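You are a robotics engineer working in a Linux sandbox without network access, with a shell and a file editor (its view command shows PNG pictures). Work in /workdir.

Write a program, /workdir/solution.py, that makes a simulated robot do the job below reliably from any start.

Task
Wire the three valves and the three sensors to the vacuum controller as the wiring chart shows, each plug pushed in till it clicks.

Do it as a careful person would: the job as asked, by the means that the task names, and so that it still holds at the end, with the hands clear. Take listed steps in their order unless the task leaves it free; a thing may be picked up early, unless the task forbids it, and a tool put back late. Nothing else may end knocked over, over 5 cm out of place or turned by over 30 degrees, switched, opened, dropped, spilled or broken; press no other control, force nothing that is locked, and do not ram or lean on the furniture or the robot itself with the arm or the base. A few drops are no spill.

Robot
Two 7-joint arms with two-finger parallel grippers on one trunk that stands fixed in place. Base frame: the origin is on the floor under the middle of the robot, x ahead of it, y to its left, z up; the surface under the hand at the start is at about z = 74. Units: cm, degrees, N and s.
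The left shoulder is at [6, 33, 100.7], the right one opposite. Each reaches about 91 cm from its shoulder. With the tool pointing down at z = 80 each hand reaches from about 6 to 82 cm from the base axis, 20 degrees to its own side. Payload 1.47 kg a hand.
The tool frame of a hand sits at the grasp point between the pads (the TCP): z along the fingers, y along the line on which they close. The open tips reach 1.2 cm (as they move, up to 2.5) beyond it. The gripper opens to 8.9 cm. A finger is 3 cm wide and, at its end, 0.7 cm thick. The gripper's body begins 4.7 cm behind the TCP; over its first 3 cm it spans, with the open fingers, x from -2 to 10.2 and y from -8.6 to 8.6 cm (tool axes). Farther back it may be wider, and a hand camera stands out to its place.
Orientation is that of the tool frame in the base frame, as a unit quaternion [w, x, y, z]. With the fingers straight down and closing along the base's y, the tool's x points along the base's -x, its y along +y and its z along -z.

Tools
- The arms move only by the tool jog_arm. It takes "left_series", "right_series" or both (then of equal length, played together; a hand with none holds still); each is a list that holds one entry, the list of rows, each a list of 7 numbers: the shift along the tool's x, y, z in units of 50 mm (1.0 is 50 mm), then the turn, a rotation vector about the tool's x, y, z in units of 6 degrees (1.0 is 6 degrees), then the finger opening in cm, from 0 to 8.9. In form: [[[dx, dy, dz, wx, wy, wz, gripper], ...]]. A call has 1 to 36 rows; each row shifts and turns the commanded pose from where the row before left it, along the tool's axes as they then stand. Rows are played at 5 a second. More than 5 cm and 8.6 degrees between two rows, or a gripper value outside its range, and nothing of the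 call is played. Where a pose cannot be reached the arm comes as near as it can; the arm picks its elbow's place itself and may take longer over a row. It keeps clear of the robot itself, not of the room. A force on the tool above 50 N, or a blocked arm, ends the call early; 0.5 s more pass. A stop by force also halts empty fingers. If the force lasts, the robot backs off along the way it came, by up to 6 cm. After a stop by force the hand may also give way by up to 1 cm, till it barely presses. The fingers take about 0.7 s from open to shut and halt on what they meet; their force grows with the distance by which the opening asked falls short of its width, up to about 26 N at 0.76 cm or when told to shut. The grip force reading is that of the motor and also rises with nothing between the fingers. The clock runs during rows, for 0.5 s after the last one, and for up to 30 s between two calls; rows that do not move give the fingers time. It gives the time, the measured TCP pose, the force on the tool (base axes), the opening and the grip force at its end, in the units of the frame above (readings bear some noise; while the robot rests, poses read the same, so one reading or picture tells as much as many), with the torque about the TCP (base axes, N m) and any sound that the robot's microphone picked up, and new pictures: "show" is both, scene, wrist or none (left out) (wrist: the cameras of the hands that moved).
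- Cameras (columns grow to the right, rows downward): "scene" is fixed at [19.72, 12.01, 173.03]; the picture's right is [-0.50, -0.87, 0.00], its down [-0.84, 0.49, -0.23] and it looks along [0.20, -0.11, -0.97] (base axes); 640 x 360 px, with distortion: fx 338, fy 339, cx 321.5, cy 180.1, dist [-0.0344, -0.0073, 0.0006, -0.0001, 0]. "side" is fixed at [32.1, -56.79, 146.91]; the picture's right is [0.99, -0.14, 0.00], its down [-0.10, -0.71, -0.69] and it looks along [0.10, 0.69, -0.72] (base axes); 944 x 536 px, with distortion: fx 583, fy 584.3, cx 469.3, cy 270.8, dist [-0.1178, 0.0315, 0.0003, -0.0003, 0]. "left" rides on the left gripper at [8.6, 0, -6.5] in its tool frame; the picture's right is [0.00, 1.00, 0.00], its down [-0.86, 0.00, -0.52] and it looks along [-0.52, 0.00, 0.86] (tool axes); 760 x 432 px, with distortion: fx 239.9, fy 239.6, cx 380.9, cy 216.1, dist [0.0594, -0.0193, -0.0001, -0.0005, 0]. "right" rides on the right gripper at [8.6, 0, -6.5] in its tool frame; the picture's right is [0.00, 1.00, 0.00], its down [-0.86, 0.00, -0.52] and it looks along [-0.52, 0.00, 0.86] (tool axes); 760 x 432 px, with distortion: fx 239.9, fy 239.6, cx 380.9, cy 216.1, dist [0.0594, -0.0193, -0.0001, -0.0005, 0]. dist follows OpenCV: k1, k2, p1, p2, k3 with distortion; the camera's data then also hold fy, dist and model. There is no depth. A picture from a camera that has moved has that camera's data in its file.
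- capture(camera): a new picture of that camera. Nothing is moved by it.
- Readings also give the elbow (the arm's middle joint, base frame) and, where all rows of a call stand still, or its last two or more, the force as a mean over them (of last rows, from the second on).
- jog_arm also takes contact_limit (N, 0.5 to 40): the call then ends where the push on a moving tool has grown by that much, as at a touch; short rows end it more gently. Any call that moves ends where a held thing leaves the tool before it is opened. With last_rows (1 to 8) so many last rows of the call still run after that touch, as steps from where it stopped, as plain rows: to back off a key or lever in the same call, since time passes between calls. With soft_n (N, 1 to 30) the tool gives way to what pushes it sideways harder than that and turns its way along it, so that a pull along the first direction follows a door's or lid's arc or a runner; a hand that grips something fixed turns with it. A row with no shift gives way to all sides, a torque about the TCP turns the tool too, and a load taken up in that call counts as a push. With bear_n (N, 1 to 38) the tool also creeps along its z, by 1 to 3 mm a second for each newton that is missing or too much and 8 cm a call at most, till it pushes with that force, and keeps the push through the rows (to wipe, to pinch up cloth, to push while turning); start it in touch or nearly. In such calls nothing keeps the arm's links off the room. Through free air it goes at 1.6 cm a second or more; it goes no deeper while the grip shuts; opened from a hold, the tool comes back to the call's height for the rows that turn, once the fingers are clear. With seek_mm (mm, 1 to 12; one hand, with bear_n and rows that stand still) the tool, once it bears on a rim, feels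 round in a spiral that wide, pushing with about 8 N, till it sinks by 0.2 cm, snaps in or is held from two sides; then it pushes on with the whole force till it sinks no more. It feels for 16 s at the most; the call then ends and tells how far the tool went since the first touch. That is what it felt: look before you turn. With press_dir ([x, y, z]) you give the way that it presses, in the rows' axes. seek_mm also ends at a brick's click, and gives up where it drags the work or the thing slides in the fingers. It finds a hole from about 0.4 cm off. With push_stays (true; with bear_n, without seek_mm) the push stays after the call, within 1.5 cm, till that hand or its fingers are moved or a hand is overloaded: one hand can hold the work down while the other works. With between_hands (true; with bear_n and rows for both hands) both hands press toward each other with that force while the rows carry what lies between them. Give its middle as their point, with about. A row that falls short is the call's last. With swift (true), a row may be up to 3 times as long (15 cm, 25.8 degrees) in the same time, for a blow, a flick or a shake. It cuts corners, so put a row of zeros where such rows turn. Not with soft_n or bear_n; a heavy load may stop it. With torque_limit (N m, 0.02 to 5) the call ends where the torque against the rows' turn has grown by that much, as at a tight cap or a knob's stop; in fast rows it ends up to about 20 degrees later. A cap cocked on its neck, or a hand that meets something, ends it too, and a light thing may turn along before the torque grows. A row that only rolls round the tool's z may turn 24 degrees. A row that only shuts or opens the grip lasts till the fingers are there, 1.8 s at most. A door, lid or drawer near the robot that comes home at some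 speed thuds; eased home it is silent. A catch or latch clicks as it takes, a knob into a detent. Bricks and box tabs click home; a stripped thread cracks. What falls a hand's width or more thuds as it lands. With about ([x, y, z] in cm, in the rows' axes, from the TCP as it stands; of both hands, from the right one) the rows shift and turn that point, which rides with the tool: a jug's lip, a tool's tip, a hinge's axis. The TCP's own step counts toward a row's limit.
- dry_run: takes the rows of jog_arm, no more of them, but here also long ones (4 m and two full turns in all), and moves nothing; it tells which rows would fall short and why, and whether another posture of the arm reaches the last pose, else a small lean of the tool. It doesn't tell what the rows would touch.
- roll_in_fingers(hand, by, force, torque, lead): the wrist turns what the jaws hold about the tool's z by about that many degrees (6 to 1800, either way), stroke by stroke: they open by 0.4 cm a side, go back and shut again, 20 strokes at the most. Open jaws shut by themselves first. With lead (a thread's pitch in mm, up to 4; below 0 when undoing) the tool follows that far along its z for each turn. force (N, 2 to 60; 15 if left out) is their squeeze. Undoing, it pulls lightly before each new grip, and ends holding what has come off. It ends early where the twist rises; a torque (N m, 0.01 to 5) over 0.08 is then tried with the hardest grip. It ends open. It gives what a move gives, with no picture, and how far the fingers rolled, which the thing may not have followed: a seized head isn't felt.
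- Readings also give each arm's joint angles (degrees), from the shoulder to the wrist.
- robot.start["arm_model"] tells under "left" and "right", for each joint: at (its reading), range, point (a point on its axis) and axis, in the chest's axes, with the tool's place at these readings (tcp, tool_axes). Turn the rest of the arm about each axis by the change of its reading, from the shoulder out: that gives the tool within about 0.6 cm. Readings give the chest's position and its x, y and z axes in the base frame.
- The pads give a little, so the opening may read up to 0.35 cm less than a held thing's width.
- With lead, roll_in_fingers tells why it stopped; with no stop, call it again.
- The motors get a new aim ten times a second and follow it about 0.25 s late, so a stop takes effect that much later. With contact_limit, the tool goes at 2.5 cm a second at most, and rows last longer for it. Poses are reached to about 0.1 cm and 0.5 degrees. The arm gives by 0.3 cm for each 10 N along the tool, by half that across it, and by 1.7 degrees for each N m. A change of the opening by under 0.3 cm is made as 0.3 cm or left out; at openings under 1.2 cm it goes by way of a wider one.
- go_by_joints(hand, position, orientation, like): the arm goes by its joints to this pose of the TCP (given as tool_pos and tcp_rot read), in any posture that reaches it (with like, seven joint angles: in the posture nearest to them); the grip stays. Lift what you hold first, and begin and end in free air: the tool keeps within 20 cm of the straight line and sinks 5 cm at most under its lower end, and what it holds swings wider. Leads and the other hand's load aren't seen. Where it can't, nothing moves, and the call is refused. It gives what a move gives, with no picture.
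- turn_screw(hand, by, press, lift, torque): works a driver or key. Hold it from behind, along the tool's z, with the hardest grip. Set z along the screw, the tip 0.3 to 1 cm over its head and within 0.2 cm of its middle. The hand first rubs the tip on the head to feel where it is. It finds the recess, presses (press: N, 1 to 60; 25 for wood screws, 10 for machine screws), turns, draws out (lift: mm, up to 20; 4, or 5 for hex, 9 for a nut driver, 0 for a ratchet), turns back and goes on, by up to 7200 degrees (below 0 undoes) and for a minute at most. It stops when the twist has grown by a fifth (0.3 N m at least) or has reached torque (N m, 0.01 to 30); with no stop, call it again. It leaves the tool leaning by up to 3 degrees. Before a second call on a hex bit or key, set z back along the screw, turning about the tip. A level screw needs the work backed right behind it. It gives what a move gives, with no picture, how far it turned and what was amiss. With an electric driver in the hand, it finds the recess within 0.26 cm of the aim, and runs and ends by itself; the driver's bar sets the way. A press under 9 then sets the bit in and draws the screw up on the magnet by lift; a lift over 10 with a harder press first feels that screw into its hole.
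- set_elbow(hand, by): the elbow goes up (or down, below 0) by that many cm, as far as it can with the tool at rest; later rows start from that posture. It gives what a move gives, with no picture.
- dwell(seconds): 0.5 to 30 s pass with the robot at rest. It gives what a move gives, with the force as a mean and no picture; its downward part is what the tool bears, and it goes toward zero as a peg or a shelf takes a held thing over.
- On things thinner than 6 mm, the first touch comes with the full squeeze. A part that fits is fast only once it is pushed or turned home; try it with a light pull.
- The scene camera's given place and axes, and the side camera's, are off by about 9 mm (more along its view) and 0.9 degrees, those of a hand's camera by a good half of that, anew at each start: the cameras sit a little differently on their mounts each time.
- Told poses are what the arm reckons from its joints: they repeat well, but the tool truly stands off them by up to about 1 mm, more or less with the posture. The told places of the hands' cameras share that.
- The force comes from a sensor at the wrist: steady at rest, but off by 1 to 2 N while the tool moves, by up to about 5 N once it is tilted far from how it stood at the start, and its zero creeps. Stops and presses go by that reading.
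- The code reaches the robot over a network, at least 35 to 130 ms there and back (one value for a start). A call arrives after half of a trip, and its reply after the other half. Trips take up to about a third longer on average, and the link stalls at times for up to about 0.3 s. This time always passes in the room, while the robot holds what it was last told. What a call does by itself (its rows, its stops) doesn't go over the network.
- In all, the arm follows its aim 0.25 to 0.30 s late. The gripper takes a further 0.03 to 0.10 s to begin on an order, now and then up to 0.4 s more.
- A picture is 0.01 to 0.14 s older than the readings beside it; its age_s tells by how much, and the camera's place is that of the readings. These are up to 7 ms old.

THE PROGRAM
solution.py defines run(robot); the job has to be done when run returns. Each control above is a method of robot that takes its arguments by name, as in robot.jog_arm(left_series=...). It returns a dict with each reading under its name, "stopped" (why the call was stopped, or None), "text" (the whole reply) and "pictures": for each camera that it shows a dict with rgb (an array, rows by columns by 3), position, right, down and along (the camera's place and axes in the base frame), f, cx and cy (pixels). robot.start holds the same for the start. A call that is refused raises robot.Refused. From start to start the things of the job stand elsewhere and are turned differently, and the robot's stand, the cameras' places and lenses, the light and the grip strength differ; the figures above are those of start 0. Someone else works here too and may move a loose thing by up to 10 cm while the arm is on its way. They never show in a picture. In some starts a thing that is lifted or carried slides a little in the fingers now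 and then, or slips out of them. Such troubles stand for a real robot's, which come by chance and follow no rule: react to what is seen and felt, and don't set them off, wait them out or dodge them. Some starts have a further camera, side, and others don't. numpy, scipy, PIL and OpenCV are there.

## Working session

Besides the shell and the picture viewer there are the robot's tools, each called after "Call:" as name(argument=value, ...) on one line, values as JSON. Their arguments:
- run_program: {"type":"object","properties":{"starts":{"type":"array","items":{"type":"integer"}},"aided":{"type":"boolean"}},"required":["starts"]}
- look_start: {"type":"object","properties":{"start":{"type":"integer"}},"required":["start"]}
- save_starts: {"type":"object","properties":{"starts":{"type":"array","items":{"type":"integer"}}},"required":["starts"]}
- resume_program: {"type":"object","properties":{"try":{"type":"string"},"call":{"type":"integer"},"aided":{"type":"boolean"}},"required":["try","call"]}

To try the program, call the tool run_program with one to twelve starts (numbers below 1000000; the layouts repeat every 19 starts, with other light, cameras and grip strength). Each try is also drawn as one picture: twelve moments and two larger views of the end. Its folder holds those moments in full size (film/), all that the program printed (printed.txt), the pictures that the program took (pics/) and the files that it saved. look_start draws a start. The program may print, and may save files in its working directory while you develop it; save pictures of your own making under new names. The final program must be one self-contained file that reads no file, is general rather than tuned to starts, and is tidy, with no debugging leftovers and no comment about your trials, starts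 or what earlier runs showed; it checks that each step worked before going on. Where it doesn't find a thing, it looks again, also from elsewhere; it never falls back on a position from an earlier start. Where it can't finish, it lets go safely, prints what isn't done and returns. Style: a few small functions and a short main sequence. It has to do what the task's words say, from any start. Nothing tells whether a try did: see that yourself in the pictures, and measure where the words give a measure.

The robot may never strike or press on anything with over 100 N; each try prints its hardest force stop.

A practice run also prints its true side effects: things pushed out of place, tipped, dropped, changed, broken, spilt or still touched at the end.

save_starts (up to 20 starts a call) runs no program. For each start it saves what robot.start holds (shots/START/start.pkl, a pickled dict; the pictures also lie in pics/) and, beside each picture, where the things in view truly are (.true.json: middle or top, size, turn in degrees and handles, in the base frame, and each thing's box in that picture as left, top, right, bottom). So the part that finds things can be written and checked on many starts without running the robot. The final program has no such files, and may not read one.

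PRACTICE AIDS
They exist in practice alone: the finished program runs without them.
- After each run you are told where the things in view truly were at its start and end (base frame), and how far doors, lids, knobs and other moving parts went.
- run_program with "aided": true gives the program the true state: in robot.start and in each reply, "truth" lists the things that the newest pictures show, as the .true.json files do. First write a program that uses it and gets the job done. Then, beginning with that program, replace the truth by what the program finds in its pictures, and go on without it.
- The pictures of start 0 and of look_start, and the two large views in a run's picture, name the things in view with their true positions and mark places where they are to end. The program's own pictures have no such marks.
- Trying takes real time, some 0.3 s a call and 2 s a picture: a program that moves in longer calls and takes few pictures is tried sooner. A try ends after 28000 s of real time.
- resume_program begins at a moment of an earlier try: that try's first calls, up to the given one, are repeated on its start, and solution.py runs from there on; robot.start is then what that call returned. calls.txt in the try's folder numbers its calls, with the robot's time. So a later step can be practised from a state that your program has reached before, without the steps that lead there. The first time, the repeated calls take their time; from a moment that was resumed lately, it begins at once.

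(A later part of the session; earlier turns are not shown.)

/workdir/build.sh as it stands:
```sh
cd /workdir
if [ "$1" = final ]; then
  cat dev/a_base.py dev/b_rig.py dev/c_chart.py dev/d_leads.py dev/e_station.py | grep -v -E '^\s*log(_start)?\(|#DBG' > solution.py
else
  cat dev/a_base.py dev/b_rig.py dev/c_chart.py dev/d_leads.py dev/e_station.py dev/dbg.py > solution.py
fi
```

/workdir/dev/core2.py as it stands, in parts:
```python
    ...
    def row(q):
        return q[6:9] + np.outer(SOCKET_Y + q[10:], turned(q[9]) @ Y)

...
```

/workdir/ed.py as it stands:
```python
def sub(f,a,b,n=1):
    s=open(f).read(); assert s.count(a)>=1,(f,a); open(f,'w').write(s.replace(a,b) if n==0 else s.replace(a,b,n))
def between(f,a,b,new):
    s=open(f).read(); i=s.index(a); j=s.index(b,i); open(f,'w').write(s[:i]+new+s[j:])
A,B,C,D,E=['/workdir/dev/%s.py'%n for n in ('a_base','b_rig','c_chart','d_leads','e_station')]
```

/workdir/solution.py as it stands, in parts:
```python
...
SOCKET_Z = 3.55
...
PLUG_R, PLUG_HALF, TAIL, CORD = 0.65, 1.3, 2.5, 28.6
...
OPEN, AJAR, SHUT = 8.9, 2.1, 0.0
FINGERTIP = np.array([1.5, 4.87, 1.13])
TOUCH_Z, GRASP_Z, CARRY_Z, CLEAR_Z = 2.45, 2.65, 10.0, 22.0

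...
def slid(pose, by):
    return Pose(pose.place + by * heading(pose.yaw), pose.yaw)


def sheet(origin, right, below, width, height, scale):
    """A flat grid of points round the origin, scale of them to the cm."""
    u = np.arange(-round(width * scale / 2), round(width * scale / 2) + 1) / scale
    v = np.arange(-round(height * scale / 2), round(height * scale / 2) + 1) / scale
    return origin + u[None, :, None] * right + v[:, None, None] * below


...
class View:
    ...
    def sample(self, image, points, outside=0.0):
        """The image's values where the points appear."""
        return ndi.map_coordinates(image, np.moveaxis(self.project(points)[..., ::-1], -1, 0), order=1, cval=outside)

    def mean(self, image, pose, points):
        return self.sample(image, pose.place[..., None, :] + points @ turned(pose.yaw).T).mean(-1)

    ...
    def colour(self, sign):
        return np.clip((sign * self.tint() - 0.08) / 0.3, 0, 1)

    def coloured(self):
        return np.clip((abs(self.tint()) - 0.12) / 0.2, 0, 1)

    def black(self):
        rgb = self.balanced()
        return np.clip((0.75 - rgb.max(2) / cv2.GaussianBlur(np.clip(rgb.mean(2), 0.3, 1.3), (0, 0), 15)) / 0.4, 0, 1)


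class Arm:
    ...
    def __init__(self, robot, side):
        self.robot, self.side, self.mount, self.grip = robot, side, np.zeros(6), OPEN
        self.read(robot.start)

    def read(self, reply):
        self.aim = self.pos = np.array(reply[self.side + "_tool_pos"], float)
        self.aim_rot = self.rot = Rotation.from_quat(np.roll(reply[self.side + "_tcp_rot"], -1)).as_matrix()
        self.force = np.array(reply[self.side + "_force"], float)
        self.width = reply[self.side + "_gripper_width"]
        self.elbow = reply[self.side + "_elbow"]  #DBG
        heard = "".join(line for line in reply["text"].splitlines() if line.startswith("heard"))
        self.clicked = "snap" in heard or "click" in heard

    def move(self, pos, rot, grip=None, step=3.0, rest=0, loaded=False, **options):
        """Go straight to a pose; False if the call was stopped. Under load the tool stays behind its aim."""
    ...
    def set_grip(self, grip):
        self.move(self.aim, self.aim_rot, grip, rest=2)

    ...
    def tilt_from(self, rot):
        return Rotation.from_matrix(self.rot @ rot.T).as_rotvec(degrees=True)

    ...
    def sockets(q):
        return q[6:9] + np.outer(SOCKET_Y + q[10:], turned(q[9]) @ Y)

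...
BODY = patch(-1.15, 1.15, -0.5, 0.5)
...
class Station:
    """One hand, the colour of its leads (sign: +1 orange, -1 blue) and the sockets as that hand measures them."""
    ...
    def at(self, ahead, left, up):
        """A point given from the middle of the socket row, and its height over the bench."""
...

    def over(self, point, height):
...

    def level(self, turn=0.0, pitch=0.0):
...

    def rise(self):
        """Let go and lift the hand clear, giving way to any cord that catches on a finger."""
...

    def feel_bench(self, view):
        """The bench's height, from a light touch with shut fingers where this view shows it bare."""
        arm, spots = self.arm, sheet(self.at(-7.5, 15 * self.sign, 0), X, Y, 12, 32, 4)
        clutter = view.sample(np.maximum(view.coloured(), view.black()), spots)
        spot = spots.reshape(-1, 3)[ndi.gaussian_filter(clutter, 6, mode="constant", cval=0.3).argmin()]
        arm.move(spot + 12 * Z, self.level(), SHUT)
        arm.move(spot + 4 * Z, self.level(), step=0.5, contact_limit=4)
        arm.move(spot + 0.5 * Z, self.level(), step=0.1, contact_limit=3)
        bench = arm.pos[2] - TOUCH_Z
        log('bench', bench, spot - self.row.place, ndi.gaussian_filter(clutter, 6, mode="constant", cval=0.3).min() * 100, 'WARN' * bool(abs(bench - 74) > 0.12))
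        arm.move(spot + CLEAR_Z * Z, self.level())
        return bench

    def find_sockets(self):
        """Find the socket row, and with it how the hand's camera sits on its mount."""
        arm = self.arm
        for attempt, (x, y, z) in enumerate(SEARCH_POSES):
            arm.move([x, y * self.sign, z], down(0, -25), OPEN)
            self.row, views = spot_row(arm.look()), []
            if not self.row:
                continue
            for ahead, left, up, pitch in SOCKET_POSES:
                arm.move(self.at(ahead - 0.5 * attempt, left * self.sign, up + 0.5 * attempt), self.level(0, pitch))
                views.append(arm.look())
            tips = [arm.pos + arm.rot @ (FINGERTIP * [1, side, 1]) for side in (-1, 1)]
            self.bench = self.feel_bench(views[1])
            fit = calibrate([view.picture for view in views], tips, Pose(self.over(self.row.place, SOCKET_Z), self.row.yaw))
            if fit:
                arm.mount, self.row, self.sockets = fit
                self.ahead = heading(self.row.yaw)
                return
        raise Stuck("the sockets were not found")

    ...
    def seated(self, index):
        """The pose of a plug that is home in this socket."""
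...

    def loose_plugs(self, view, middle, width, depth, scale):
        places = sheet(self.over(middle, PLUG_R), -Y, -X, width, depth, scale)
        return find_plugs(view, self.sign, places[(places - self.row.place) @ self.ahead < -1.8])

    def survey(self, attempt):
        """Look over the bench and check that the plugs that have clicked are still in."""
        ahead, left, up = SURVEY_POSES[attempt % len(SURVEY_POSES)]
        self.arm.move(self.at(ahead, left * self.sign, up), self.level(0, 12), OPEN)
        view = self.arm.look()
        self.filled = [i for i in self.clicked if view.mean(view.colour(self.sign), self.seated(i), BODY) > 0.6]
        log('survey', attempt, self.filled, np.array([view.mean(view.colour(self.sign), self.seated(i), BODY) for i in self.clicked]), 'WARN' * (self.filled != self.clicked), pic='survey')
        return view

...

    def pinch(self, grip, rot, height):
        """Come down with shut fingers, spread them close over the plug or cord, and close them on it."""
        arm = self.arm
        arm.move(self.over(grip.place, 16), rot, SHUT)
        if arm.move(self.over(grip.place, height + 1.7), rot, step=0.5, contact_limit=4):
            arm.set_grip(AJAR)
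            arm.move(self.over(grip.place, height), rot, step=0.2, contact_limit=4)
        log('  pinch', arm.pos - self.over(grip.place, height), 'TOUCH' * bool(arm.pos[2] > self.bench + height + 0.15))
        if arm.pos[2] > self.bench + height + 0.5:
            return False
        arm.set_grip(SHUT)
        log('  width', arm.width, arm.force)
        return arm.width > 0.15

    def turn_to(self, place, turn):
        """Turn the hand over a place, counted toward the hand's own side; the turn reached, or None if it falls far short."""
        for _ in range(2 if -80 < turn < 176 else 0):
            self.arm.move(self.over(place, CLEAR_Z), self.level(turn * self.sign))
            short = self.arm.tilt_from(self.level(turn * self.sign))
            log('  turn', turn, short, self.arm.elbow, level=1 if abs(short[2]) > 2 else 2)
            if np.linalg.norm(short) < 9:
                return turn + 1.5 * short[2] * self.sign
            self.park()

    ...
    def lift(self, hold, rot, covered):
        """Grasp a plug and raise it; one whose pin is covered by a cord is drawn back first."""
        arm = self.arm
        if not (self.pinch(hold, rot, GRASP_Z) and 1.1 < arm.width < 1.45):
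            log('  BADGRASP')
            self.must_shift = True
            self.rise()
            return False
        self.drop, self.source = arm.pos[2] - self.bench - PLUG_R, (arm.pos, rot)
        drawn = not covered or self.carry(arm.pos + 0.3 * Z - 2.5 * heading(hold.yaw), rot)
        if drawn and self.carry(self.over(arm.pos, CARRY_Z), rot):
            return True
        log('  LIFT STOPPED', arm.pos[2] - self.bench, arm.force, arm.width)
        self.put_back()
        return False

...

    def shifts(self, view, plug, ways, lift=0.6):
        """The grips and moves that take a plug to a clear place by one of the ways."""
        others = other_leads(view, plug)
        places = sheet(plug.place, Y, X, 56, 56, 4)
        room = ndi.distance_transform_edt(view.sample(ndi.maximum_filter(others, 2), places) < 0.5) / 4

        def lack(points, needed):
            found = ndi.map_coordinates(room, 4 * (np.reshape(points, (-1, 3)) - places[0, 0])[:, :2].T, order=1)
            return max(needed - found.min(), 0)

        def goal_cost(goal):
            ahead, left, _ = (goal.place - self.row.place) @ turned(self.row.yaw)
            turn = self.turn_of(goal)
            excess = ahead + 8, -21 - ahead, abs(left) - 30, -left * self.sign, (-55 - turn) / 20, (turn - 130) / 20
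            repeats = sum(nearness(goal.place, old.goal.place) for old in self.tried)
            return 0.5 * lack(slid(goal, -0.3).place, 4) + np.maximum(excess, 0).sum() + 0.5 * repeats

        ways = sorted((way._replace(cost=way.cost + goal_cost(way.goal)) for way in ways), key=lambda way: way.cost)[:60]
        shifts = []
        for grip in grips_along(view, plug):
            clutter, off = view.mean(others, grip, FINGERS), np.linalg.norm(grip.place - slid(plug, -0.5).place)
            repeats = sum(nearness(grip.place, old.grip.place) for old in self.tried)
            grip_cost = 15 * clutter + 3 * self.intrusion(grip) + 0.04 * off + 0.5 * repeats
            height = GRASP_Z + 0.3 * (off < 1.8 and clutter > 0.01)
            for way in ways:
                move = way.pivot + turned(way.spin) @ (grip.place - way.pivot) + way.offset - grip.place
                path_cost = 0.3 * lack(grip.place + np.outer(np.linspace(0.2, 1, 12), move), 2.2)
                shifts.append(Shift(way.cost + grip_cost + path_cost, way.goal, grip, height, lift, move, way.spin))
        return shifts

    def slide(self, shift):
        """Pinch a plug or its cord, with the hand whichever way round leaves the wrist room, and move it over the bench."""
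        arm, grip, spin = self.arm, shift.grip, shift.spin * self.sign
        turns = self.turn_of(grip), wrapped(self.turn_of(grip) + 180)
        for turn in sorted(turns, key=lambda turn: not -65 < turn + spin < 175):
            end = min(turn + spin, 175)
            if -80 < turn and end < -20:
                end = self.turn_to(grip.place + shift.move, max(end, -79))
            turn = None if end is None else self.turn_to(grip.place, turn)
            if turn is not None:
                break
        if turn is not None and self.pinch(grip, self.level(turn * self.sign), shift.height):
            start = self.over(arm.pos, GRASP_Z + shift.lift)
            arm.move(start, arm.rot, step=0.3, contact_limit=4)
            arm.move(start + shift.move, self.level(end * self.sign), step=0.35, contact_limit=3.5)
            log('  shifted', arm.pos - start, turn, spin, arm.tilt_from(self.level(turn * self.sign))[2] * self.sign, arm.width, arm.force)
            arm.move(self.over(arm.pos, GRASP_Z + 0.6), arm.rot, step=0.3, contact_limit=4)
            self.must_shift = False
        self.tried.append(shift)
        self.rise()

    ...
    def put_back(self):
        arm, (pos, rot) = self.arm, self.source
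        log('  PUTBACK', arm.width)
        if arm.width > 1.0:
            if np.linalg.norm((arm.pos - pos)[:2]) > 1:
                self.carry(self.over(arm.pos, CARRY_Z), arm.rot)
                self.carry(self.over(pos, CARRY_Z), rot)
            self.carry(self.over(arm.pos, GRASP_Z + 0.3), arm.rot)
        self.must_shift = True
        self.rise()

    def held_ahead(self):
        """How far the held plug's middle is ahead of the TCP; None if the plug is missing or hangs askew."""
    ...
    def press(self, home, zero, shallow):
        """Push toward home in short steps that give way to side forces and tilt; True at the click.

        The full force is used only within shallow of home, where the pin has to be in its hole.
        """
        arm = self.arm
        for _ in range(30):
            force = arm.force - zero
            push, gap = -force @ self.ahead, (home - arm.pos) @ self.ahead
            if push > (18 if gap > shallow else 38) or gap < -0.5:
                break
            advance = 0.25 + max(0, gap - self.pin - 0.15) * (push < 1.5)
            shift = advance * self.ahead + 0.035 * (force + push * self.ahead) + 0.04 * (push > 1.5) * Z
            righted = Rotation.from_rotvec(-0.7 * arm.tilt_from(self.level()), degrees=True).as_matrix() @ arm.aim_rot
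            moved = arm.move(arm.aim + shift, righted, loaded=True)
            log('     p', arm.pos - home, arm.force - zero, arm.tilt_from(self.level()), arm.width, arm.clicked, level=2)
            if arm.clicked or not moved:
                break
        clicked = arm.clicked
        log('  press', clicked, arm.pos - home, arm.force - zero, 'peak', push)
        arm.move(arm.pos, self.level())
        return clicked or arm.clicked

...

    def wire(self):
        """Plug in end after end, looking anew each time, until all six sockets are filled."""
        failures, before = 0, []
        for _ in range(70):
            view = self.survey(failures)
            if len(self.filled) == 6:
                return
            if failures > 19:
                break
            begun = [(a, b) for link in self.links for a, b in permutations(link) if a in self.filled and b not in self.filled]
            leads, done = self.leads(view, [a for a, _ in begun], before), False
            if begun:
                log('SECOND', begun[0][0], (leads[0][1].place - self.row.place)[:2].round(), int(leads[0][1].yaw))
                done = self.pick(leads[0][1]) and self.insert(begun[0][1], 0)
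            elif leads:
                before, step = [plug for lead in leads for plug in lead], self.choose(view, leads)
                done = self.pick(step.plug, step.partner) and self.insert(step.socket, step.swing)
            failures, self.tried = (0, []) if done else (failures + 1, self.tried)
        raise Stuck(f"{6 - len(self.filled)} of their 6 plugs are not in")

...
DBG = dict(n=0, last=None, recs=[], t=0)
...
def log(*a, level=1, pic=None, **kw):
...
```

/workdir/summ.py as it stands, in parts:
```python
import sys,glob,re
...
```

```bash
cd /workdir; cp -r dev dev_031; cat > /tmp/e.py <<'E'
from ed import *
sub(A,'TOUCH_Z, GRASP_Z, CARRY_Z, CLEAR_Z = 2.45, 2.65, 10.0, 22.0','TOUCH_Z, CARRY_Z, CLEAR_Z = 2.52, 10.0, 22.0')
sub(A,'''        self.robot, self.side, self.mount, self.grip = robot, side, np.zeros(6), OPEN
''','''        self.robot, self.side, self.mount, self.grip, self.clicked = robot, side, np.zeros(6), OPEN, False
''')
sub(A,'self.clicked = "snap" in heard or "click" in heard','self.clicked |= "snap" in heard or "click" in heard')
between(E,'    def feel_bench(self, view):','    def find_sockets(self):','''    def feel_bench(self, view):
        """The bench's height, from a light touch where this view shows it bare."""
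        spots = sheet(self.at(-7.5, 15 * self.sign, 0), X, Y, 12, 32, 4)
        clutter = view.sample(np.maximum(view.coloured(), view.black()), spots)
        spot = spots.reshape(-1, 3)[ndi.gaussian_filter(clutter, 6, mode="constant", cval=0.3).argmin()]
        self.pinch(spot, self.level(), 0)
        bench = self.arm.pos[2] - TOUCH_Z
        log('bench', bench, spot - self.row.place, ndi.gaussian_filter(clutter, 6, mode="constant", cval=0.3).min() * 100, 'WARN' * bool(abs(bench - 74) > 0.12))
        self.rise()
        return bench

''')
between(E,'    def pinch(self, grip, rot, height):','    def turn_to(','''    def pinch(self, place, rot, height):
        """Come down with shut fingers, spread them close over a plug or cord, and close them on it.

        height is that of the fingertips; at 0 they feel for the bench.
        """
        arm, goal = self.arm, self.over(place, TOUCH_Z + height)
        arm.move(self.over(place, 16), rot, SHUT)
        if arm.move(goal + 1.8 * Z, rot, step=0.5, contact_limit=4):
            arm.set_grip(AJAR)
            arm.move(goal - 0.6 * (height == 0) * Z, rot, step=0.2, contact_limit=4)
        log('  pinch', arm.pos - goal, arm.force, 'TOUCH' * bool(abs(arm.pos[2] - goal[2]) > 0.2))
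        if arm.pos[2] > goal[2] + 0.6:
            return False
        arm.set_grip(SHUT)
        log('  width', arm.width, arm.force)
        return arm.width > 0.15

''')
sub(E,'self.pinch(hold, rot, GRASP_Z)','self.pinch(hold.place, rot, 0)')
sub(E,'self.drop, self.source = arm.pos[2] - self.bench - PLUG_R, (arm.pos, rot)','self.drop, self.source = max(arm.pos[2] - self.bench, TOUCH_Z) - PLUG_R, (arm.pos, rot)')
sub(E,'def shifts(self, view, plug, ways, lift=0.6):','def shifts(self, view, plug, ways, lift=0.7):')
sub(E,'height = GRASP_Z + 0.3 * (off < 1.8 and clutter > 0.01)','height = 0.4 * (off < 1.8 and clutter > 0.01)')
sub(E,'self.pinch(grip, self.level(turn * self.sign), shift.height)','self.pinch(grip.place, self.level(turn * self.sign), shift.height)')
sub(E,'GRASP_Z + shift.lift','TOUCH_Z + shift.lift')
sub(E,'GRASP_Z + 0.6','TOUCH_Z + 0.7')
sub(E,'GRASP_Z + 0.3), arm.rot)','TOUCH_Z + 0.4), arm.rot)')
between(E,'        clicked = arm.clicked\n','    def wire(self):','''        log('  press', arm.clicked, arm.pos - home, arm.force - zero, 'peak', push)
        arm.move(arm.pos, self.level())
        return arm.clicked

    def feel_in(self, home, zero):
        """Feel for the hole round the place where the pin has met the rim, then press."""
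        arm = self.arm
        arm.move(home - (self.pin + 0.4) * self.ahead, self.level())
        arm.move(arm.aim, arm.aim_rot, rest=8, bear_n=9, press_dir=[-1, 0, 0], seek_mm=5)
        log('  SEEK', arm.pos - home, arm.force, arm.tilt_from(self.level()), arm.clicked)
        return arm.clicked or self.press(home, zero, self.pin)

    def mate(self, index, reach):
        """Line the held plug, its middle at reach, up with the socket before it and push it in; True at the click."""
        arm = self.arm
        home = self.sockets[index] + self.drop * Z - (reach + PLUG_HALF) * self.ahead
        start = home - (self.pin + 0.4) * self.ahead
        for _ in range(3):
            arm.move(start, self.level())
            if np.linalg.norm((start - arm.pos)[1:]) < 0.06:
                break
        zero, arm.clicked = arm.force, False
        if self.press(home, zero, self.pin - 0.3):
            return True
        return (home - arm.pos) @ self.ahead > self.pin - 0.3 and self.feel_in(home, zero)

    def withdraw(self, index, before):
        """Take the plug back from a socket; False if it is lost or its pin has gone in."""
        reach = self.held_ahead()
        outside = reach is not None and (self.sockets[index] - self.arm.pos) @ self.ahead - reach - PLUG_HALF > self.pin - 0.3
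        return outside and self.carry(before, self.level())

    def shove(self, index):
        """Let go of a plug and, if it stands in its socket's mouth, push it home with the fingers shut round its sleeve."""
        home = self.sockets[index] + (TOUCH_Z - 0.8) * Z - (2 * PLUG_HALF + 1.5) * self.ahead
        for attempt in range(3):
            self.rise()
            if self.arm.clicked or not self.shows(self.survey(attempt), slid(self.seated(index), -0.4)):
                break
            log('  SHOVE')
            if self.pinch(home - (self.pin + 0.2) * self.ahead, self.level(), SOCKET_Z - 0.8):
                self.press(home, self.arm.force, self.pin + 1)
        return self.arm.clicked

    def insert(self, index, swing):
        """Carry the held plug to a socket and plug it in; if that fails, put it back."""
        before = self.sockets[index] + self.drop * Z - (2 * PLUG_HALF + self.pin + 0.8) * self.ahead
        above = self.over(before, CARRY_Z)
        if swing:
            self.carry(above, self.level(swing))
        arrived = self.carry(above, self.level()) and self.carry(before, self.level())
        log('  carried', self.arm.pos - before, self.arm.force, self.arm.width, 'CARRY STOPPED' * (not arrived))
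        reach = self.held_ahead() if arrived else None
        if reach is None or not 0.3 < reach < 1.9 or not self.mate(index, reach) and self.withdraw(index, before):
            self.put_back()
            return False
        if self.arm.clicked or self.shove(index):
            self.clicked = sorted({*self.clicked, index})
            log('INSERT', index, True, 'time', DBG['t'])
        self.rise()
        return self.arm.clicked

''')
sub(E,'''    def loose_plugs(self''','''    def shows(self, view, plug):
        return view.mean(view.colour(self.sign), plug, BODY) > 0.6

    def loose_plugs(self''')
sub(E,'if view.mean(view.colour(self.sign), self.seated(i), BODY) > 0.6]','if self.shows(view, self.seated(i))]')
E
PYTHONPATH=. python3 /tmp/e.py; grep -n GRASP_Z dev/*.py | grep -v -E 'core|e[0-9]'; cat > dev/inject.py <<'E'

RNG = np.random.default_rng(int(time.time() * 1000) % 100000)
_carry, _mate, _press, _feel = Station.carry, Station.mate, Station.press, Station.feel_in
def carry(self, pos, rot):
    a = self.arm
    if RNG.random() < P_DROP and a.width > 1.0:
        a.move(a.pos + (pos - a.pos) * RNG.random(), a.rot, step=0.6, contact_limit=5)
        a.set_grip(2.5); a.set_grip(SHUT)
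        log('INJECT DROP', (a.pos - self.row.place), a.width)
        return False
    return _carry(self, pos, rot)
def mate(self, index, reach):
    r = RNG.random()
    if r > 1 - P_OFF:
        d = RNG.choice([-0.45, -0.3, 0.3, 0.45]); self.drop += d; log('INJECT OFF', d)
    if r < P_SHORT:
        log('INJECT SHORT')
        a = self.arm
        home = self.sockets[index] + self.drop * Z - (reach + PLUG_HALF) * self.ahead
        for _ in range(2): a.move(home - (self.pin + 0.4) * self.ahead, self.level())
        a.clicked = False
        a.move(home - 0.3 * self.ahead, self.level(), step=0.1, contact_limit=float(RNG.uniform(3, 7)))
        log('   short at', a.pos - home, a.clicked)
        return a.clicked
    return _mate(self, index, reach)
Station.carry, Station.mate = carry, mate
E
sh build.sh; (echo "P_DROP, P_SHORT, P_OFF = 0.0, 0.35, 0.1"; cat dev/inject.py) >> solution.py; python3 -c "import solution"
```

```text
(no output)
```

Call:
run_program(starts=[41,61,62], aided=true)

```text
start 41: the program ran to its end; ended at 1277 s after 650 calls; force stops 0; side effects: none; picture: runs/032_start41/film.png
truly, at the start (base frame, cm): orange lead middle [38.0, 3.6, 74.3]; orange plug middle [47.2, 6.1, 74.6], turned 91.0 degrees; orange plug middle [47.3, 1.5, 74.6], turned 91.0 degrees; orange lead middle [42.3, 12.2, 74.3]; orange plug middle [50.0, 17.7, 74.6], turned 112.0 degrees; orange plug middle [51.7, 13.4, 74.6], turned 112.0 degrees; orange lead middle [43.4, 29.7, 74.3]; orange plug middle [52.6, 27.4, 74.6], turned 62.0 degrees; orange plug middle [50.5, 23.4, 74.6], turned 62.0 degrees; blue lead middle [40.5, -6.7, 74.3]; blue plug middle [49.2, -2.3, 74.6], turned 103.0 degrees; blue plug middle [50.3, -6.8,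 74.6], turned 103.0 degrees; blue lead middle [38.3, -14.0, 74.3]; blue plug middle [47.6, -11.4, 74.6], turned 92.0 degrees; blue plug middle [47.8, -16.0, 74.6], turned 92.0 degrees; blue lead middle [42.5, -28.3, 74.3]
truly, at the end (base frame, cm): orange lead middle [48.2, 10.0, 76.5]; orange plug middle [56.7, 16.8, 77.6], turned 91.0 degrees; orange plug middle [56.8, 2.9, 77.7], turned 89.0 degrees; orange lead middle [49.5, 15.9, 76.6]; orange plug middle [56.8, 26.2, 77.6], turned 91.0 degrees; orange plug middle [56.7, 6.7, 77.7], turned 89.0 degrees; orange lead middle [48.0, 15.1, 76.1]; orange plug middle [56.7, 21.4, 77.6], turned 92.0 degrees; orange plug middle [56.6, 10.5, 77.6], turned 90.0 degrees; blue lead middle [49.0, -10.2, 76.3]; blue plug middle [57.0, -0.9, 77.6], turned 91.0 degrees; blue plug middle [57.0, -19.5, 77.6], turned 90.0 degrees; blue lead middle [47.9, -9.7, 76.0]; blue plug middle [57.0, -4.7, 77.6], turned 90.0 degrees; blue plug middle [57.0, -14.8, 77.6], turned 90.0 degrees; blue lead middle [48.4, -16.3, 76.3]

start 61: the program ran to its end; ended at 1345 s after 646 calls; force stops 0; side effects: none; picture: runs/032_start61/film.png
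truly, at the start (base frame, cm): orange lead middle [27.5, -8.3, 74.3]; orange plug middle [35.2, -2.9, 74.6], turned 111.0 degrees; orange plug middle [36.9, -7.2, 74.6], turned 111.0 degrees; orange lead middle [30.7, 3.6, 74.3]; orange plug middle [39.0, 8.3, 74.6], turned 106.0 degrees; orange plug middle [40.2, 3.9, 74.6], turned 106.0 degrees; orange lead middle [30.7, 23.2, 74.3]; orange plug middle [39.7, 20.3, 74.6], turned 58.0 degrees; orange plug middle [37.3, 16.4, 74.6], turned 58.0 degrees; blue lead middle [25.5, -11.9, 74.5]; blue plug middle [35.2, -11.5, 74.7], turned 83.0 degrees; blue plug middle [34.5, -15.4, 74.6], turned 81.0 degrees; blue lead middle [23.4, -23.5, 74.4]; blue plug middle [32.4, -22.1, 74.6], turned -76.0 degrees; blue plug middle [32.1, -26.6, 74.7], turned -116.0 degrees; blue lead middle [33.1, -35.0, 74.3]
truly, at the end (base frame, cm): orange lead middle [38.2, -0.1, 76.2]; orange plug middle [46.8, 6.8, 77.6], turned 90.0 degrees; orange plug middle [46.7, -7.1, 77.6], turned 90.0 degrees; orange lead middle [38.0, 5.9, 75.8]; orange plug middle [46.7, 11.5, 77.5], turned 90.0 degrees; orange plug middle [46.7, 0.5, 77.5], turned 90.0 degrees; orange lead middle [39.1, 6.5, 76.7]; orange plug middle [46.8, 16.2, 77.7], turned 90.0 degrees; orange plug middle [46.6, -3.2, 77.6], turned 89.0 degrees; blue lead middle [39.5, -20.5, 75.6]; blue plug middle [47.0, -10.9, 77.6], turned 90.0 degrees; blue plug middle [47.0, -29.5, 77.6], turned 90.0 degrees; blue lead middle [40.0, -22.1, 76.9]; blue plug middle [47.0, -24.8, 77.6], turned -89.0 degrees; blue plug middle [47.0, -14.7, 77.6], turned -90.0 degrees; blue lead middle [38.3, -26.3, 76.7]

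start 62: the program ran to its end; ended at 1072 s after 534 calls; force stops 0; side effects: none; picture: runs/032_start62/film.png
truly, at the start (base frame, cm): orange lead middle [32.6, -0.7, 74.3]; orange plug middle [41.4, 2.9, 74.6], turned 98.0 degrees; orange plug middle [42.0, -1.6, 74.6], turned 98.0 degrees; orange lead middle [31.6, 9.5, 74.3]; orange plug middle [40.1, 13.6, 74.6], turned 102.0 degrees; orange plug middle [41.1, 9.1, 74.6], turned 102.0 degrees; orange lead middle [32.9, 21.1, 74.3]; orange plug middle [42.1, 23.4, 74.6], turned 90.0 degrees; orange plug middle [42.1, 18.8, 74.6], turned 91.0 degrees; blue lead middle [34.7, -10.5, 74.3]; blue plug middle [43.3, -6.1, 74.6], turned 104.0 degrees; blue plug middle [44.4, -10.5, 74.6], turned 104.0 degrees; blue lead middle [32.9, -19.3, 74.3]; blue plug middle [41.8, -15.3, 74.6], turned 101.0 degrees; blue plug middle [42.6, -19.8, 74.6], turned 101.0 degrees; blue lead middle [33.0, -27.2, 74.3]
truly, at the end (base frame, cm): orange lead middle [43.2, 4.8, 76.2]; orange plug middle [51.6, 11.8, 77.6], turned 91.0 degrees; orange plug middle [51.8, -2.1, 77.6], turned 90.0 degrees; orange lead middle [43.0, 10.9, 75.9]; orange plug middle [51.8, 16.5, 77.5], turned 90.0 degrees; orange plug middle [51.7, 5.5, 77.6], turned 90.0 degrees; orange lead middle [44.1, 11.4, 76.9]; orange plug middle [51.7, 21.2, 77.7], turned 91.0 degrees; orange plug middle [51.8, 1.7, 77.6], turned 90.0 degrees; blue lead middle [44.0, -15.1, 76.3]; blue plug middle [52.0, -5.9, 77.6], turned 91.0 degrees; blue plug middle [52.0, -24.5, 77.6], turned 90.0 degrees; blue lead middle [42.9, -14.8, 76.0]; blue plug middle [51.9, -9.7, 77.6], turned 90.0 degrees; blue plug middle [52.0, -19.8, 77.6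], turned 90.0 degrees; blue lead middle [43.3, -21.2, 76.4]
```

```bash
cd /workdir; python3 summ.py 032; grep -h -E ' (bench|cal) ' runs/032_start*/log.txt | cut -c1-150;  grep -v '^#' runs/032_start41/log.txt | grep -E 'pinch|width|inhand|press|SEEK|INJECT|INSERT|SHIFT|SHOVE|short' | cut -c1-130 | head -70
```

```text
== 032_start41 ok 12 calls 647 peak 40.3 shifts 6 
   22 pinch [ 0.06 -0.03 0.26] [-0.3 0. -0.1] TOUCH
   23 bench 74.26 [-5.25 6.75 -3.55] 0.32 WARN
   40 pinch [ 0.01 0.08 -0.36] [-0.3 0.2 0.4] TOUCH
   51 press False [-1.14 -0.08 -0.02] [-21.4 0.8 0.9] peak 21.40
   54 SEEK [-0.59 0.17 -0.19] [-0.4 -0.4 -0.3] [-0.92 1.26 -0.17] False
   70 pinch [ 0.05 -0.01 -0.38] [-0.1 0. 0.5] TOUCH
   85 pinch [ 0. 0. -0.35] [-0.3 0.3 0.6] TOUCH
   90 INJECT OFF 0.30
   97 press False [-1.08 -0.05 0.03] [-19.1 -0.3 -0.6] peak 19.10
   100 SEEK [-0.51 0.1 -0.37] [-0.8 0.1 0. ] [ 0.57 2.52 -0.51] False
   116 pinch [ 0.04 -0.04 -0.37] [-0.4 0.3 2.4] TOUCH
   121 INJECT OFF -0.30
   142 pinch [ 0.09 -0.02 -0.4 ] [-0.1 0.2 2.4] TOUCH
   148 RISE SNAG 6.48 [ 0.6 0. -1.5]
   150 RISE SNAG 10.35 [-2.3 -0.8 -0.2]
   161 pinch [ 0.09 0.03 -0.42] [-0.4 -0.1 0.4] TOUCH
   176 pinch [ 0.03 0.02 -0.43] [-0.3 -0.1 0.7] TOUCH
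   189 press False [-1.13 -0.15 -0.03] [-19.9 1.4 0.5] peak 19.90
   192 SEEK [-0.57 0.17 -0.02] [-0.5 -0.6 0.4] [ 1.26 4.36 -1.54] False
   211 pinch [-0.02 -0.03 -0.39] [-0.6 0. 0.5] TOUCH
   238 pinch [ 0.05 -0.03 -0.4 ] [-0.6 -0.2 0.8] TOUCH
   243 INJECT SHORT
   248 PUTBACK 1.23
   262 pinch [ 0.01 -0.02 -0.43] [-0.5 -0.2 0.6] TOUCH
   277 pinch [-0.01 -0.09 -0.43] [-0.4 -0.1 0.8] TOUCH
   287 press False [-1.25 -0.02 -0.13] [-20.1 2.9 1.4] peak 20.10
   290 SEEK [-0.66 0.24 -0.11] [-1. -0.5 0. ] [-0.23 3.67 -1.66] False
   338 INJECT SHORT
   346 SHOVE
   363 press False [-1.04 0.1 -0.48] [-39.3 -0.7 1. ] peak 39.30
   368 SHOVE
   430 INJECT SHORT
   438 SHOVE
   456 press False [-0.92 0.23 -0.25] [-40.3 -2.1 1.5] peak 40.30
   461 SHOVE
   522 INJECT SHORT
   527 PUTBACK 1.29
   561 INJECT SHORT
   566 PUTBACK 1.29
== 032_start61 ok 12 calls 643 peak 26.6 shifts 7 
   42 INJECT SHORT
   50 SHOVE
   82 INJECT SHORT
   90 SHOVE
   174 INJECT SHORT
   182 SHOVE
   263 INJECT SHORT
   268 PUTBACK 1.29
   329 INJECT SHORT
   334 PUTBACK 1.25
   368 INJECT SHORT
   373 PUTBACK 1.25
   434 INJECT OFF -0.30
   458 pinch [0.09 0.02 0.91] [-0.4 0.8 2.9] TOUCH
   489 INJECT OFF -0.45
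   495 press False [-1.47 0.04 0.02] [-21.3 -0.2 0.7] peak 21.30
   498 SEEK [-0.55 0.01 0.56] [0. 0.4 0. ] [0.23 0.69 0.53] False
   546 INJECT SHORT
   551 PUTBACK 1.25
   585 INJECT SHORT
   590 PUTBACK 1.25
== 032_start62 ok 12 calls 531 peak 38.9 shifts 3 
   239 INJECT OFF -0.30
   245 press False [-1.42 0.05 -0.05] [-18.7 -1.3 1.9] peak 18.69
   248 SEEK [-0.43 -0.01 0.44] [-1.2 0.2 0. ] [0.12 0.92 0.36] False
   268 INJECT SHORT
   276 SHOVE
   292 press False [-1.15 0.07 0.01] [-38.9 0.3 3.3] peak 38.90
   297 SHOVE
   306 SHOVE
   315 plugs 4 5 (([-10.83 -25.65] -2) ([-10.64 -21.08] -2) ([-9.81 -2.07] 14) ([-8.75 -6.5 ] 13)) WARN
   322 pinch [0.14 0.03 1.02] [-0.2 0.2 0.5] TOUCH
   322 BADGRASP
   333 pinch [ 0.03 0.01 -0.21] [ 0.1 -0.3 0.1] TOUCH
   384 INJECT SHORT
   392 SHOVE
   449 INJECT OFF 0.45
   456 press False [-1.52 -0.01 -0.09] [-19.8 1.1 0.8] peak 19.80
   459 SEEK [-0.55 -0.01 -0.52] [-0.8 -0.7 -1.4] [-0.45 2.18 -0.22] False
   23 bench 74.26 [-5.25  6.75 -3.55] 0.32 WARN
   25 cal [-0.39  0.41  0.37 -0.27  0.57 -0.35 58.25  0.84 77.81  0.05] (12 7 6 6 7) 0.36 0.17
  320 bench 74.00 [ -6.   -20.75  -3.55] 0.11 
  322 cal [ 0.09  0.1   0.66 -0.01  0.03 -0.28 58.11  1.   77.55  0.04] (6 5 6 4 5) 0.14 0.06
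   23 bench 74.01 [-6.5   7.   -3.55] 0.12 
   25 cal [ 0.02  0.76 -0.21 -0.44 -0.4  -0.11 48.24 -8.94 77.56  0.  ] (12 7 6 6 7) 0.21 0.14
  244 bench 73.96 [ -7.5  -14.75  -3.55] 0.00 
  246 cal [ 0.01 -0.85  0.55 -0.83  0.09  0.29 48.21 -9.13 77.51 -0.19] (6 5 6 4 6) 0.41 0.20
   23 bench 74.00 [-6.   17.5  -3.55] 0.05 
   25 cal [ 0.35 -0.05  0.59 -0.36 -0.07  0.21 53.18 -3.97 77.55  0.18] (12 7 5 5 7) 0.20 0.08
  220 bench 74.03 [ -5.5  -12.    -3.55] 0.15 
  222 cal [-0.13 -0.31 -0.63 -0.81  0.09 -0.18 53.21 -4.17 77.58 -0.24] (6 4 5 4 6) 0.37 0.19
   22   pinch [ 0.06 -0.03  0.26] [-0.3  0.  -0.1] TOUCH
   23   width 0.00 [-0.1 -0.1 -0.4]
   40   pinch [ 0.01  0.08 -0.36] [-0.3  0.2  0.4] TOUCH
   41   width 1.29 [-0.3  0.   0. ]
   45 [004_hand] inhand -1.04 2.02 3.06 1.29 TRUE [-0.73  0.08  1.67] yaw 90.0 tilt 90
   51   press False [-1.14 -0.08 -0.02] [-21.4   0.8   0.9] peak 21.40
   54   SEEK [-0.59  0.17 -0.19] [-0.4 -0.4 -0.3] [-0.92  1.26 -0.17] False
   58   press True [-0.32  0.12 -0.27] [-11.5  -0.1  -1.7] peak 13.30
   59 INSERT 3 True time 111.90
   65   SHIFT grip [-1.6  0.   0. ] move [-3.44  2.85] spin 20 lift 0.70 cost 0.12
   70   pinch [ 0.05 -0.01 -0.38] [-0.1  0.   0.5] TOUCH
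   71   width 1.23 [-0.1 -0.2  0.3]
   85   pinch [ 0.    0.   -0.35] [-0.3  0.3  0.6] TOUCH
   86   width 1.23 [-0.7  0.1  0.5]
   90 [009_hand] inhand -0.98 2.24 3.22 1.23 TRUE [-0.91  0.12  1.77] yaw 90.0 tilt 90
   90 INJECT OFF 0.30
   97   press False [-1.08 -0.05  0.03] [-19.1  -0.3  -0.6] peak 19.10
  100   SEEK [-0.51  0.1  -0.37] [-0.8  0.1  0. ] [ 0.57  2.52 -0.51] False
  104   press True [-0.16  0.11 -0.47] [-14.3   1.    0.5] peak 12.10
  105 INSERT 1 True time 209.00
  116   pinch [ 0.04 -0.04 -0.37] [-0.4  0.3  2.4] TOUCH
  117   width 1.29 [-1.2  1.7  3.4]
  121 [012_hand] inhand -1.06 2.24 3.30 1.29 TRUE [-0.81  0.04  1.73] yaw 90.0 tilt 90
  121 INJECT OFF -0.30
  130   press True [-0.12  0.05 -0.03] [-9.1  0.4  0. ] peak 8.40
  131 INSERT 0 True time 255.90
  137   SHIFT grip [-3.16 -0.02 -0.35] move [-11.43  -2.86] spin 0 lift 0.70 cost 1.43
  142   pinch [ 0.09 -0.02 -0.4 ] [-0.1  0.2  2.4] TOUCH
  143   width 0.77 [-1.4  0.   4.7]
  156   SHIFT grip [-3.15  0.03 -0.35] move [-5.3  -0.86] spin 46 lift 0.70 cost 2.70
  161   pinch [ 0.09  0.03 -0.42] [-0.4 -0.1  0.4] TOUCH
  162   width 0.73 [-0.5 -0.2  0. ]
  176   pinch [ 0.03  0.02 -0.43] [-0.3 -0.1  0.7] TOUCH
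  177   width 1.23 [-0.2 -0.2  0.2]
  181 [019_hand] inhand -0.86 2.24 3.10 1.23 TRUE [-1.02  0.01  1.7 ] yaw 90.0 tilt 90
  189   press False [-1.13 -0.15 -0.03] [-19.9   1.4   0.5] peak 19.90
  192   SEEK [-0.57  0.17 -0.02] [-0.5 -0.6  0.4] [ 1.26  4.36 -1.54] False
  199   press True [-0.18  0.17 -0.25] [-21.4  -0.4  -2.6] peak 24.90
  200 INSERT 4 True time 401.20
  211   pinch [-0.02 -0.03 -0.39] [-0.6  0.   0.5] TOUCH
  212   width 1.29 [-0.6 -0.1  0.1]
  216 [022_hand] inhand -0.92 2.38 3.30 1.29 TRUE [-0.86  0.04  1.76] yaw 90.0 tilt 90
  226   press True [-0.05  0.12 -0.25] [-19.7   0.7  -0.6] peak 21.60
  227 INSERT 2 True time 450.40
  238   pinch [ 0.05 -0.03 -0.4 ] [-0.6 -0.2  0.8] TOUCH
  239   width 1.29 [-0.6  0.   0.3]
  243 [025_hand] inhand -0.90 2.14 3.04 1.23 TRUE [-0.99  0.06  1.69] yaw 90.0 tilt 90
  243 INJECT SHORT
  246    short at [-1.19 -0.09 -0.06] False
  247 [026_hand] inhand -0.92 2.14 3.06 1.23 TRUE [-0.92 -0.03  1.72] yaw 90.0 tilt 90
  257   SHIFT grip [-0.4  0.   0. ] move [-3.07 -1.78] spin 61 lift 0.70 cost 0.37
  262   pinch [ 0.01 -0.02 -0.43] [-0.5 -0.2  0.6] TOUCH
  263   width 1.23 [-0.4  0.   0.2]
  277   pinch [-0.01 -0.09 -0.43] [-0.4 -0.1  0.8] TOUCH
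  278   width 1.23 [-0.4 -0.1  0.4]
  282 [031_hand] inhand -1.02 2.00 3.02 1.23 TRUE [-0.84  0.11  1.78] yaw 90.0 tilt 90
  287   press False [-1.25 -0.02 -0.13] [-20.1   2.9   1.4] peak 20.10
  290   SEEK [-0.66  0.24 -0.11] [-1.  -0.5  0. ] [-0.23  3.67 -1.66] False
  295   press True [-0.33  0.18 -0.29] [-13.7  -0.5  -2.5] peak 16.50
  296 INSERT 5 True time 601.20
  319   pinch [ 0.04  0.09 -0.01] [0.1 0.  0. ] 
  320   width 0.00 [ 0.3  0.3 -0.1]
  333   pinch [-0.05 -0.04  0.02] [0.  0.  0.3] 
  334   width 1.29 [ 0.3  0.2 -0.1]
  338 [036_hand] inhand -0.68 2.28 2.96 1.29 TRUE [-1.22 -0.03  1.86] yaw 90.0 tilt 90
  338 INJECT SHORT
  341    short at [-0.93  0.04  0.03] False
  342 [037_hand] inhand -0.76 2.14 2.90 1.29 TRUE [-1.18 -0.04  1.87] yaw 90.0 tilt 90
  346   SHOVE
  350   pinch [-0.09 -0.01 -0.07] [0.3 0.1 0.1] 
```

```bash
cd /workdir; awk '{n=($1=="#")?$2:$1; gsub("#","",n)} n+0>=268 && n+0<=322' runs/032_start62/log.txt | grep -v -E '>|stop:|plug score' | cut -c1-150; echo; awk '{n=($1=="#")?$2:$1; gsub("#","",n)} n+0>=341 && n+0<=380' runs/032_start41/log.txt | grep -v -E '>|stop:|plug score' | cut -c1-150
```

```text
  268 [027_hand] inhand -0.72 2.16 2.88 1.24 TRUE [-1.12  0.24  1.61] yaw 89.0 tilt 87
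  268 INJECT SHORT
  271    short at [-1.04 -0.08 -0.11] False
  272 [028_hand] inhand -0.70 2.14 2.84 1.24 TRUE [-1.15  0.25  1.65] yaw 89.0 tilt 88
  276 [029_survey] survey 0 (7) [0.97] 
  276   SHOVE
  280   pinch [0.03 0.01 0.02] [ 0.   0.3 -0.1] 
  281   width 0.68 [ 0.6 -0.4  0.1]
# 282      p [-1.55  0.   -0.08] [-4.2 -0.1  0. ] [0.   0.   0.36] 0.68 False
# 283      p [-1.53  0.01 -0.13] [-6.   0.8 -0.1] [-0.11  0.23 -0.1 ] 0.68 False
# 284      p [-1.49  0.03 -0.16] [-9.2  0.9  0. ] [0.   0.46 0.01] 0.68 False
# 285      p [-1.2   0.06 -0.  ] [-12.3   0.2   4. ] [0.   0.11 0.13] 0.00 False
# 286      p [-1.18  0.06  0.01] [-14.7   0.2   2.1] [0.   0.46 0.24] 0.00 False
# 287      p [-1.17  0.08  0.01] [-18.1  -0.4   1.9] [-0.34  0.46 -0.1 ] 0.00 False
# 288      p [-1.16  0.06  0.02] [-24.   -0.1   2.6] [0.23 0.69 0.24] 0.00 False
# 289      p [-1.16  0.08  0.01] [-25.6   0.7  -0.2] [-0.23  0.46 -0.1 ] 0.00 False
# 290      p [-1.16  0.08  0.01] [-30.7  -0.8   2.9] [-0.34  0.46 -0.22] 0.00 False
# 291      p [-1.15  0.05  0.02] [-34.4   0.7   1.1] [0.23 0.69 0.24] 0.00 False
# 292      p [-1.15  0.07  0.01] [-38.9   0.3   3.3] [-0.11  0.46  0.36] 0.00 False
  292   press False [-1.15  0.07  0.01] [-38.9   0.3   3.3] peak 38.90
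  297 [030_survey] survey 1 (7) [0.95] 
  297   SHOVE
  301   pinch [-0.04  0.09  0.04] [-0.1  0.  -0.1] 
  302   width 0.00 [ 0.   0.  -0.2]
  306 [031_survey] survey 2 (7) [0.96] 
  306   SHOVE
  310   pinch [-0.02  0.08  0.02] [-0.2 -0.2 -0.4] 
  311   width 0.00 [ 0.  -0.1 -0.5]
  315 [032_survey] survey 1 (7) [0.96] 
  315   plugs 4 5 (([-10.83 -25.65] -2) ([-10.64 -21.08] -2) ([-9.81 -2.07] 14) ([-8.75 -6.5 ] 13)) WARN
  315   pairs ((0 5) (1 2) (3 4)) [12.   -0.04  0.5 ] margin 28.50 
  315 SECOND 7 [ -3. -17.] -15
  317 [033_hover] hover [ -2.25 -15.62] -2 crowding [0.01 0.31 0.31] pin 0.01
# 318   turn 1.32 [ 0.12  0.11 -0.15] (10.60 -31.99 130.11)
  322   pinch [0.14 0.03 1.02] [-0.2  0.2  0.5] TOUCH
  322   BADGRASP

  341    short at [-0.93  0.04  0.03] False
  342 [037_hand] inhand -0.76 2.14 2.90 1.29 TRUE [-1.18 -0.04  1.87] yaw 90.0 tilt 90
  346 [038_survey] survey 0 () [] 
  346   SHOVE
  350   pinch [-0.09 -0.01 -0.07] [0.3 0.1 0.1] 
  351   width 0.63 [0.6 0.4 0.1]
# 352      p [-1.67  0.09 -0.21] [-6.6 -0.1  0.1] [-0.34  0.34 -0.27] 0.63 False
# 353      p [-1.64  0.05 -0.28] [-10.1  -1.1   0.4] [-0.23  0.92  0.31] 0.63 False
# 354      p [-1.62  0.09 -0.34] [-12.3  -0.4   0.1] [-0.34  0.46  0.08] 0.63 False
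# 355      p [-1.55  0.13 -0.46] [-17.1  -0.8   0.1] [ 0.23  0.57 -0.04] 0.63 False
# 356      p [-1.54  0.13 -0.48] [-20.4  -1.1  -0.1] [-0.11  0.23  0.08] 0.63 False
# 357      p [-1.53  0.13 -0.47] [-25.1  -1.5   2.1] [-0.23  0.46  0.19] 0.63 False
# 358      p [-1.51  0.12 -0.47] [-28.1  -0.9   1.6] [0.23 0.69 0.42] 0.63 False
# 359      p [-1.36  0.12 -0.49] [-28.8  -0.9   0.3] [0.11 0.   0.08] 0.66 False
# 360      p [-1.18  0.12 -0.5 ] [-29.1  -0.9  -0.1] [-0.    0.11  0.08] 0.77 False
# 361      p [-1.07  0.1  -0.48] [-31.   -0.4  -0.6] [-0.    0.23  0.19] 0.77 False
# 362      p [-1.07  0.11 -0.48] [-36.5  -1.5   1. ] [-0.11  0.23  0.08] 0.77 False
# 363      p [-1.04  0.1  -0.48] [-39.3  -0.7   1. ] [-0.23  0.46  0.19] 0.77 False
  363   press False [-1.04  0.1  -0.48] [-39.3  -0.7   1. ] peak 39.30
  368 [039_survey] survey 1 () [] 
  368   SHOVE
  372   pinch [-0.    0.01  0.03] [0.4 0.1 0. ] 
  373   width 0.66 [-1.2  1.2  0.1]
# 374      p [-1.5   0.03  0.01] [-2.8 -0.3  0.6] [-0.23  0.46  0.19] 0.66 False
# 375      p [-1.5   0.03 -0.04] [-6.1 -0.9  0.8] [-0.34  0.34  0.19] 0.66 False
# 376      p [-1.47  0.07 -0.11] [-9.9 -1.2  0.3] [ 0.34  0.57 -0.15] 0.66 False
# 377      p [-1.49  0.07 -0.19] [-13.8  -1.7   0. ] [-0.11  0.46  0.19] 0.66 False
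# 378      p [-1.33  0.07 -0.07] [-16.4  -0.8   1.9] [0.11 0.34 0.19] 0.66 False
# 379      p [-1.32  0.08 -0.07] [-20.6  -2.5   1.6] [-0.23  0.46 -0.04] 0.66 False
# 380      p [-1.31  0.09 -0.07] [-24.3  -1.6   1.6] [-0.46  0.57  0.08] 0.66 False
```

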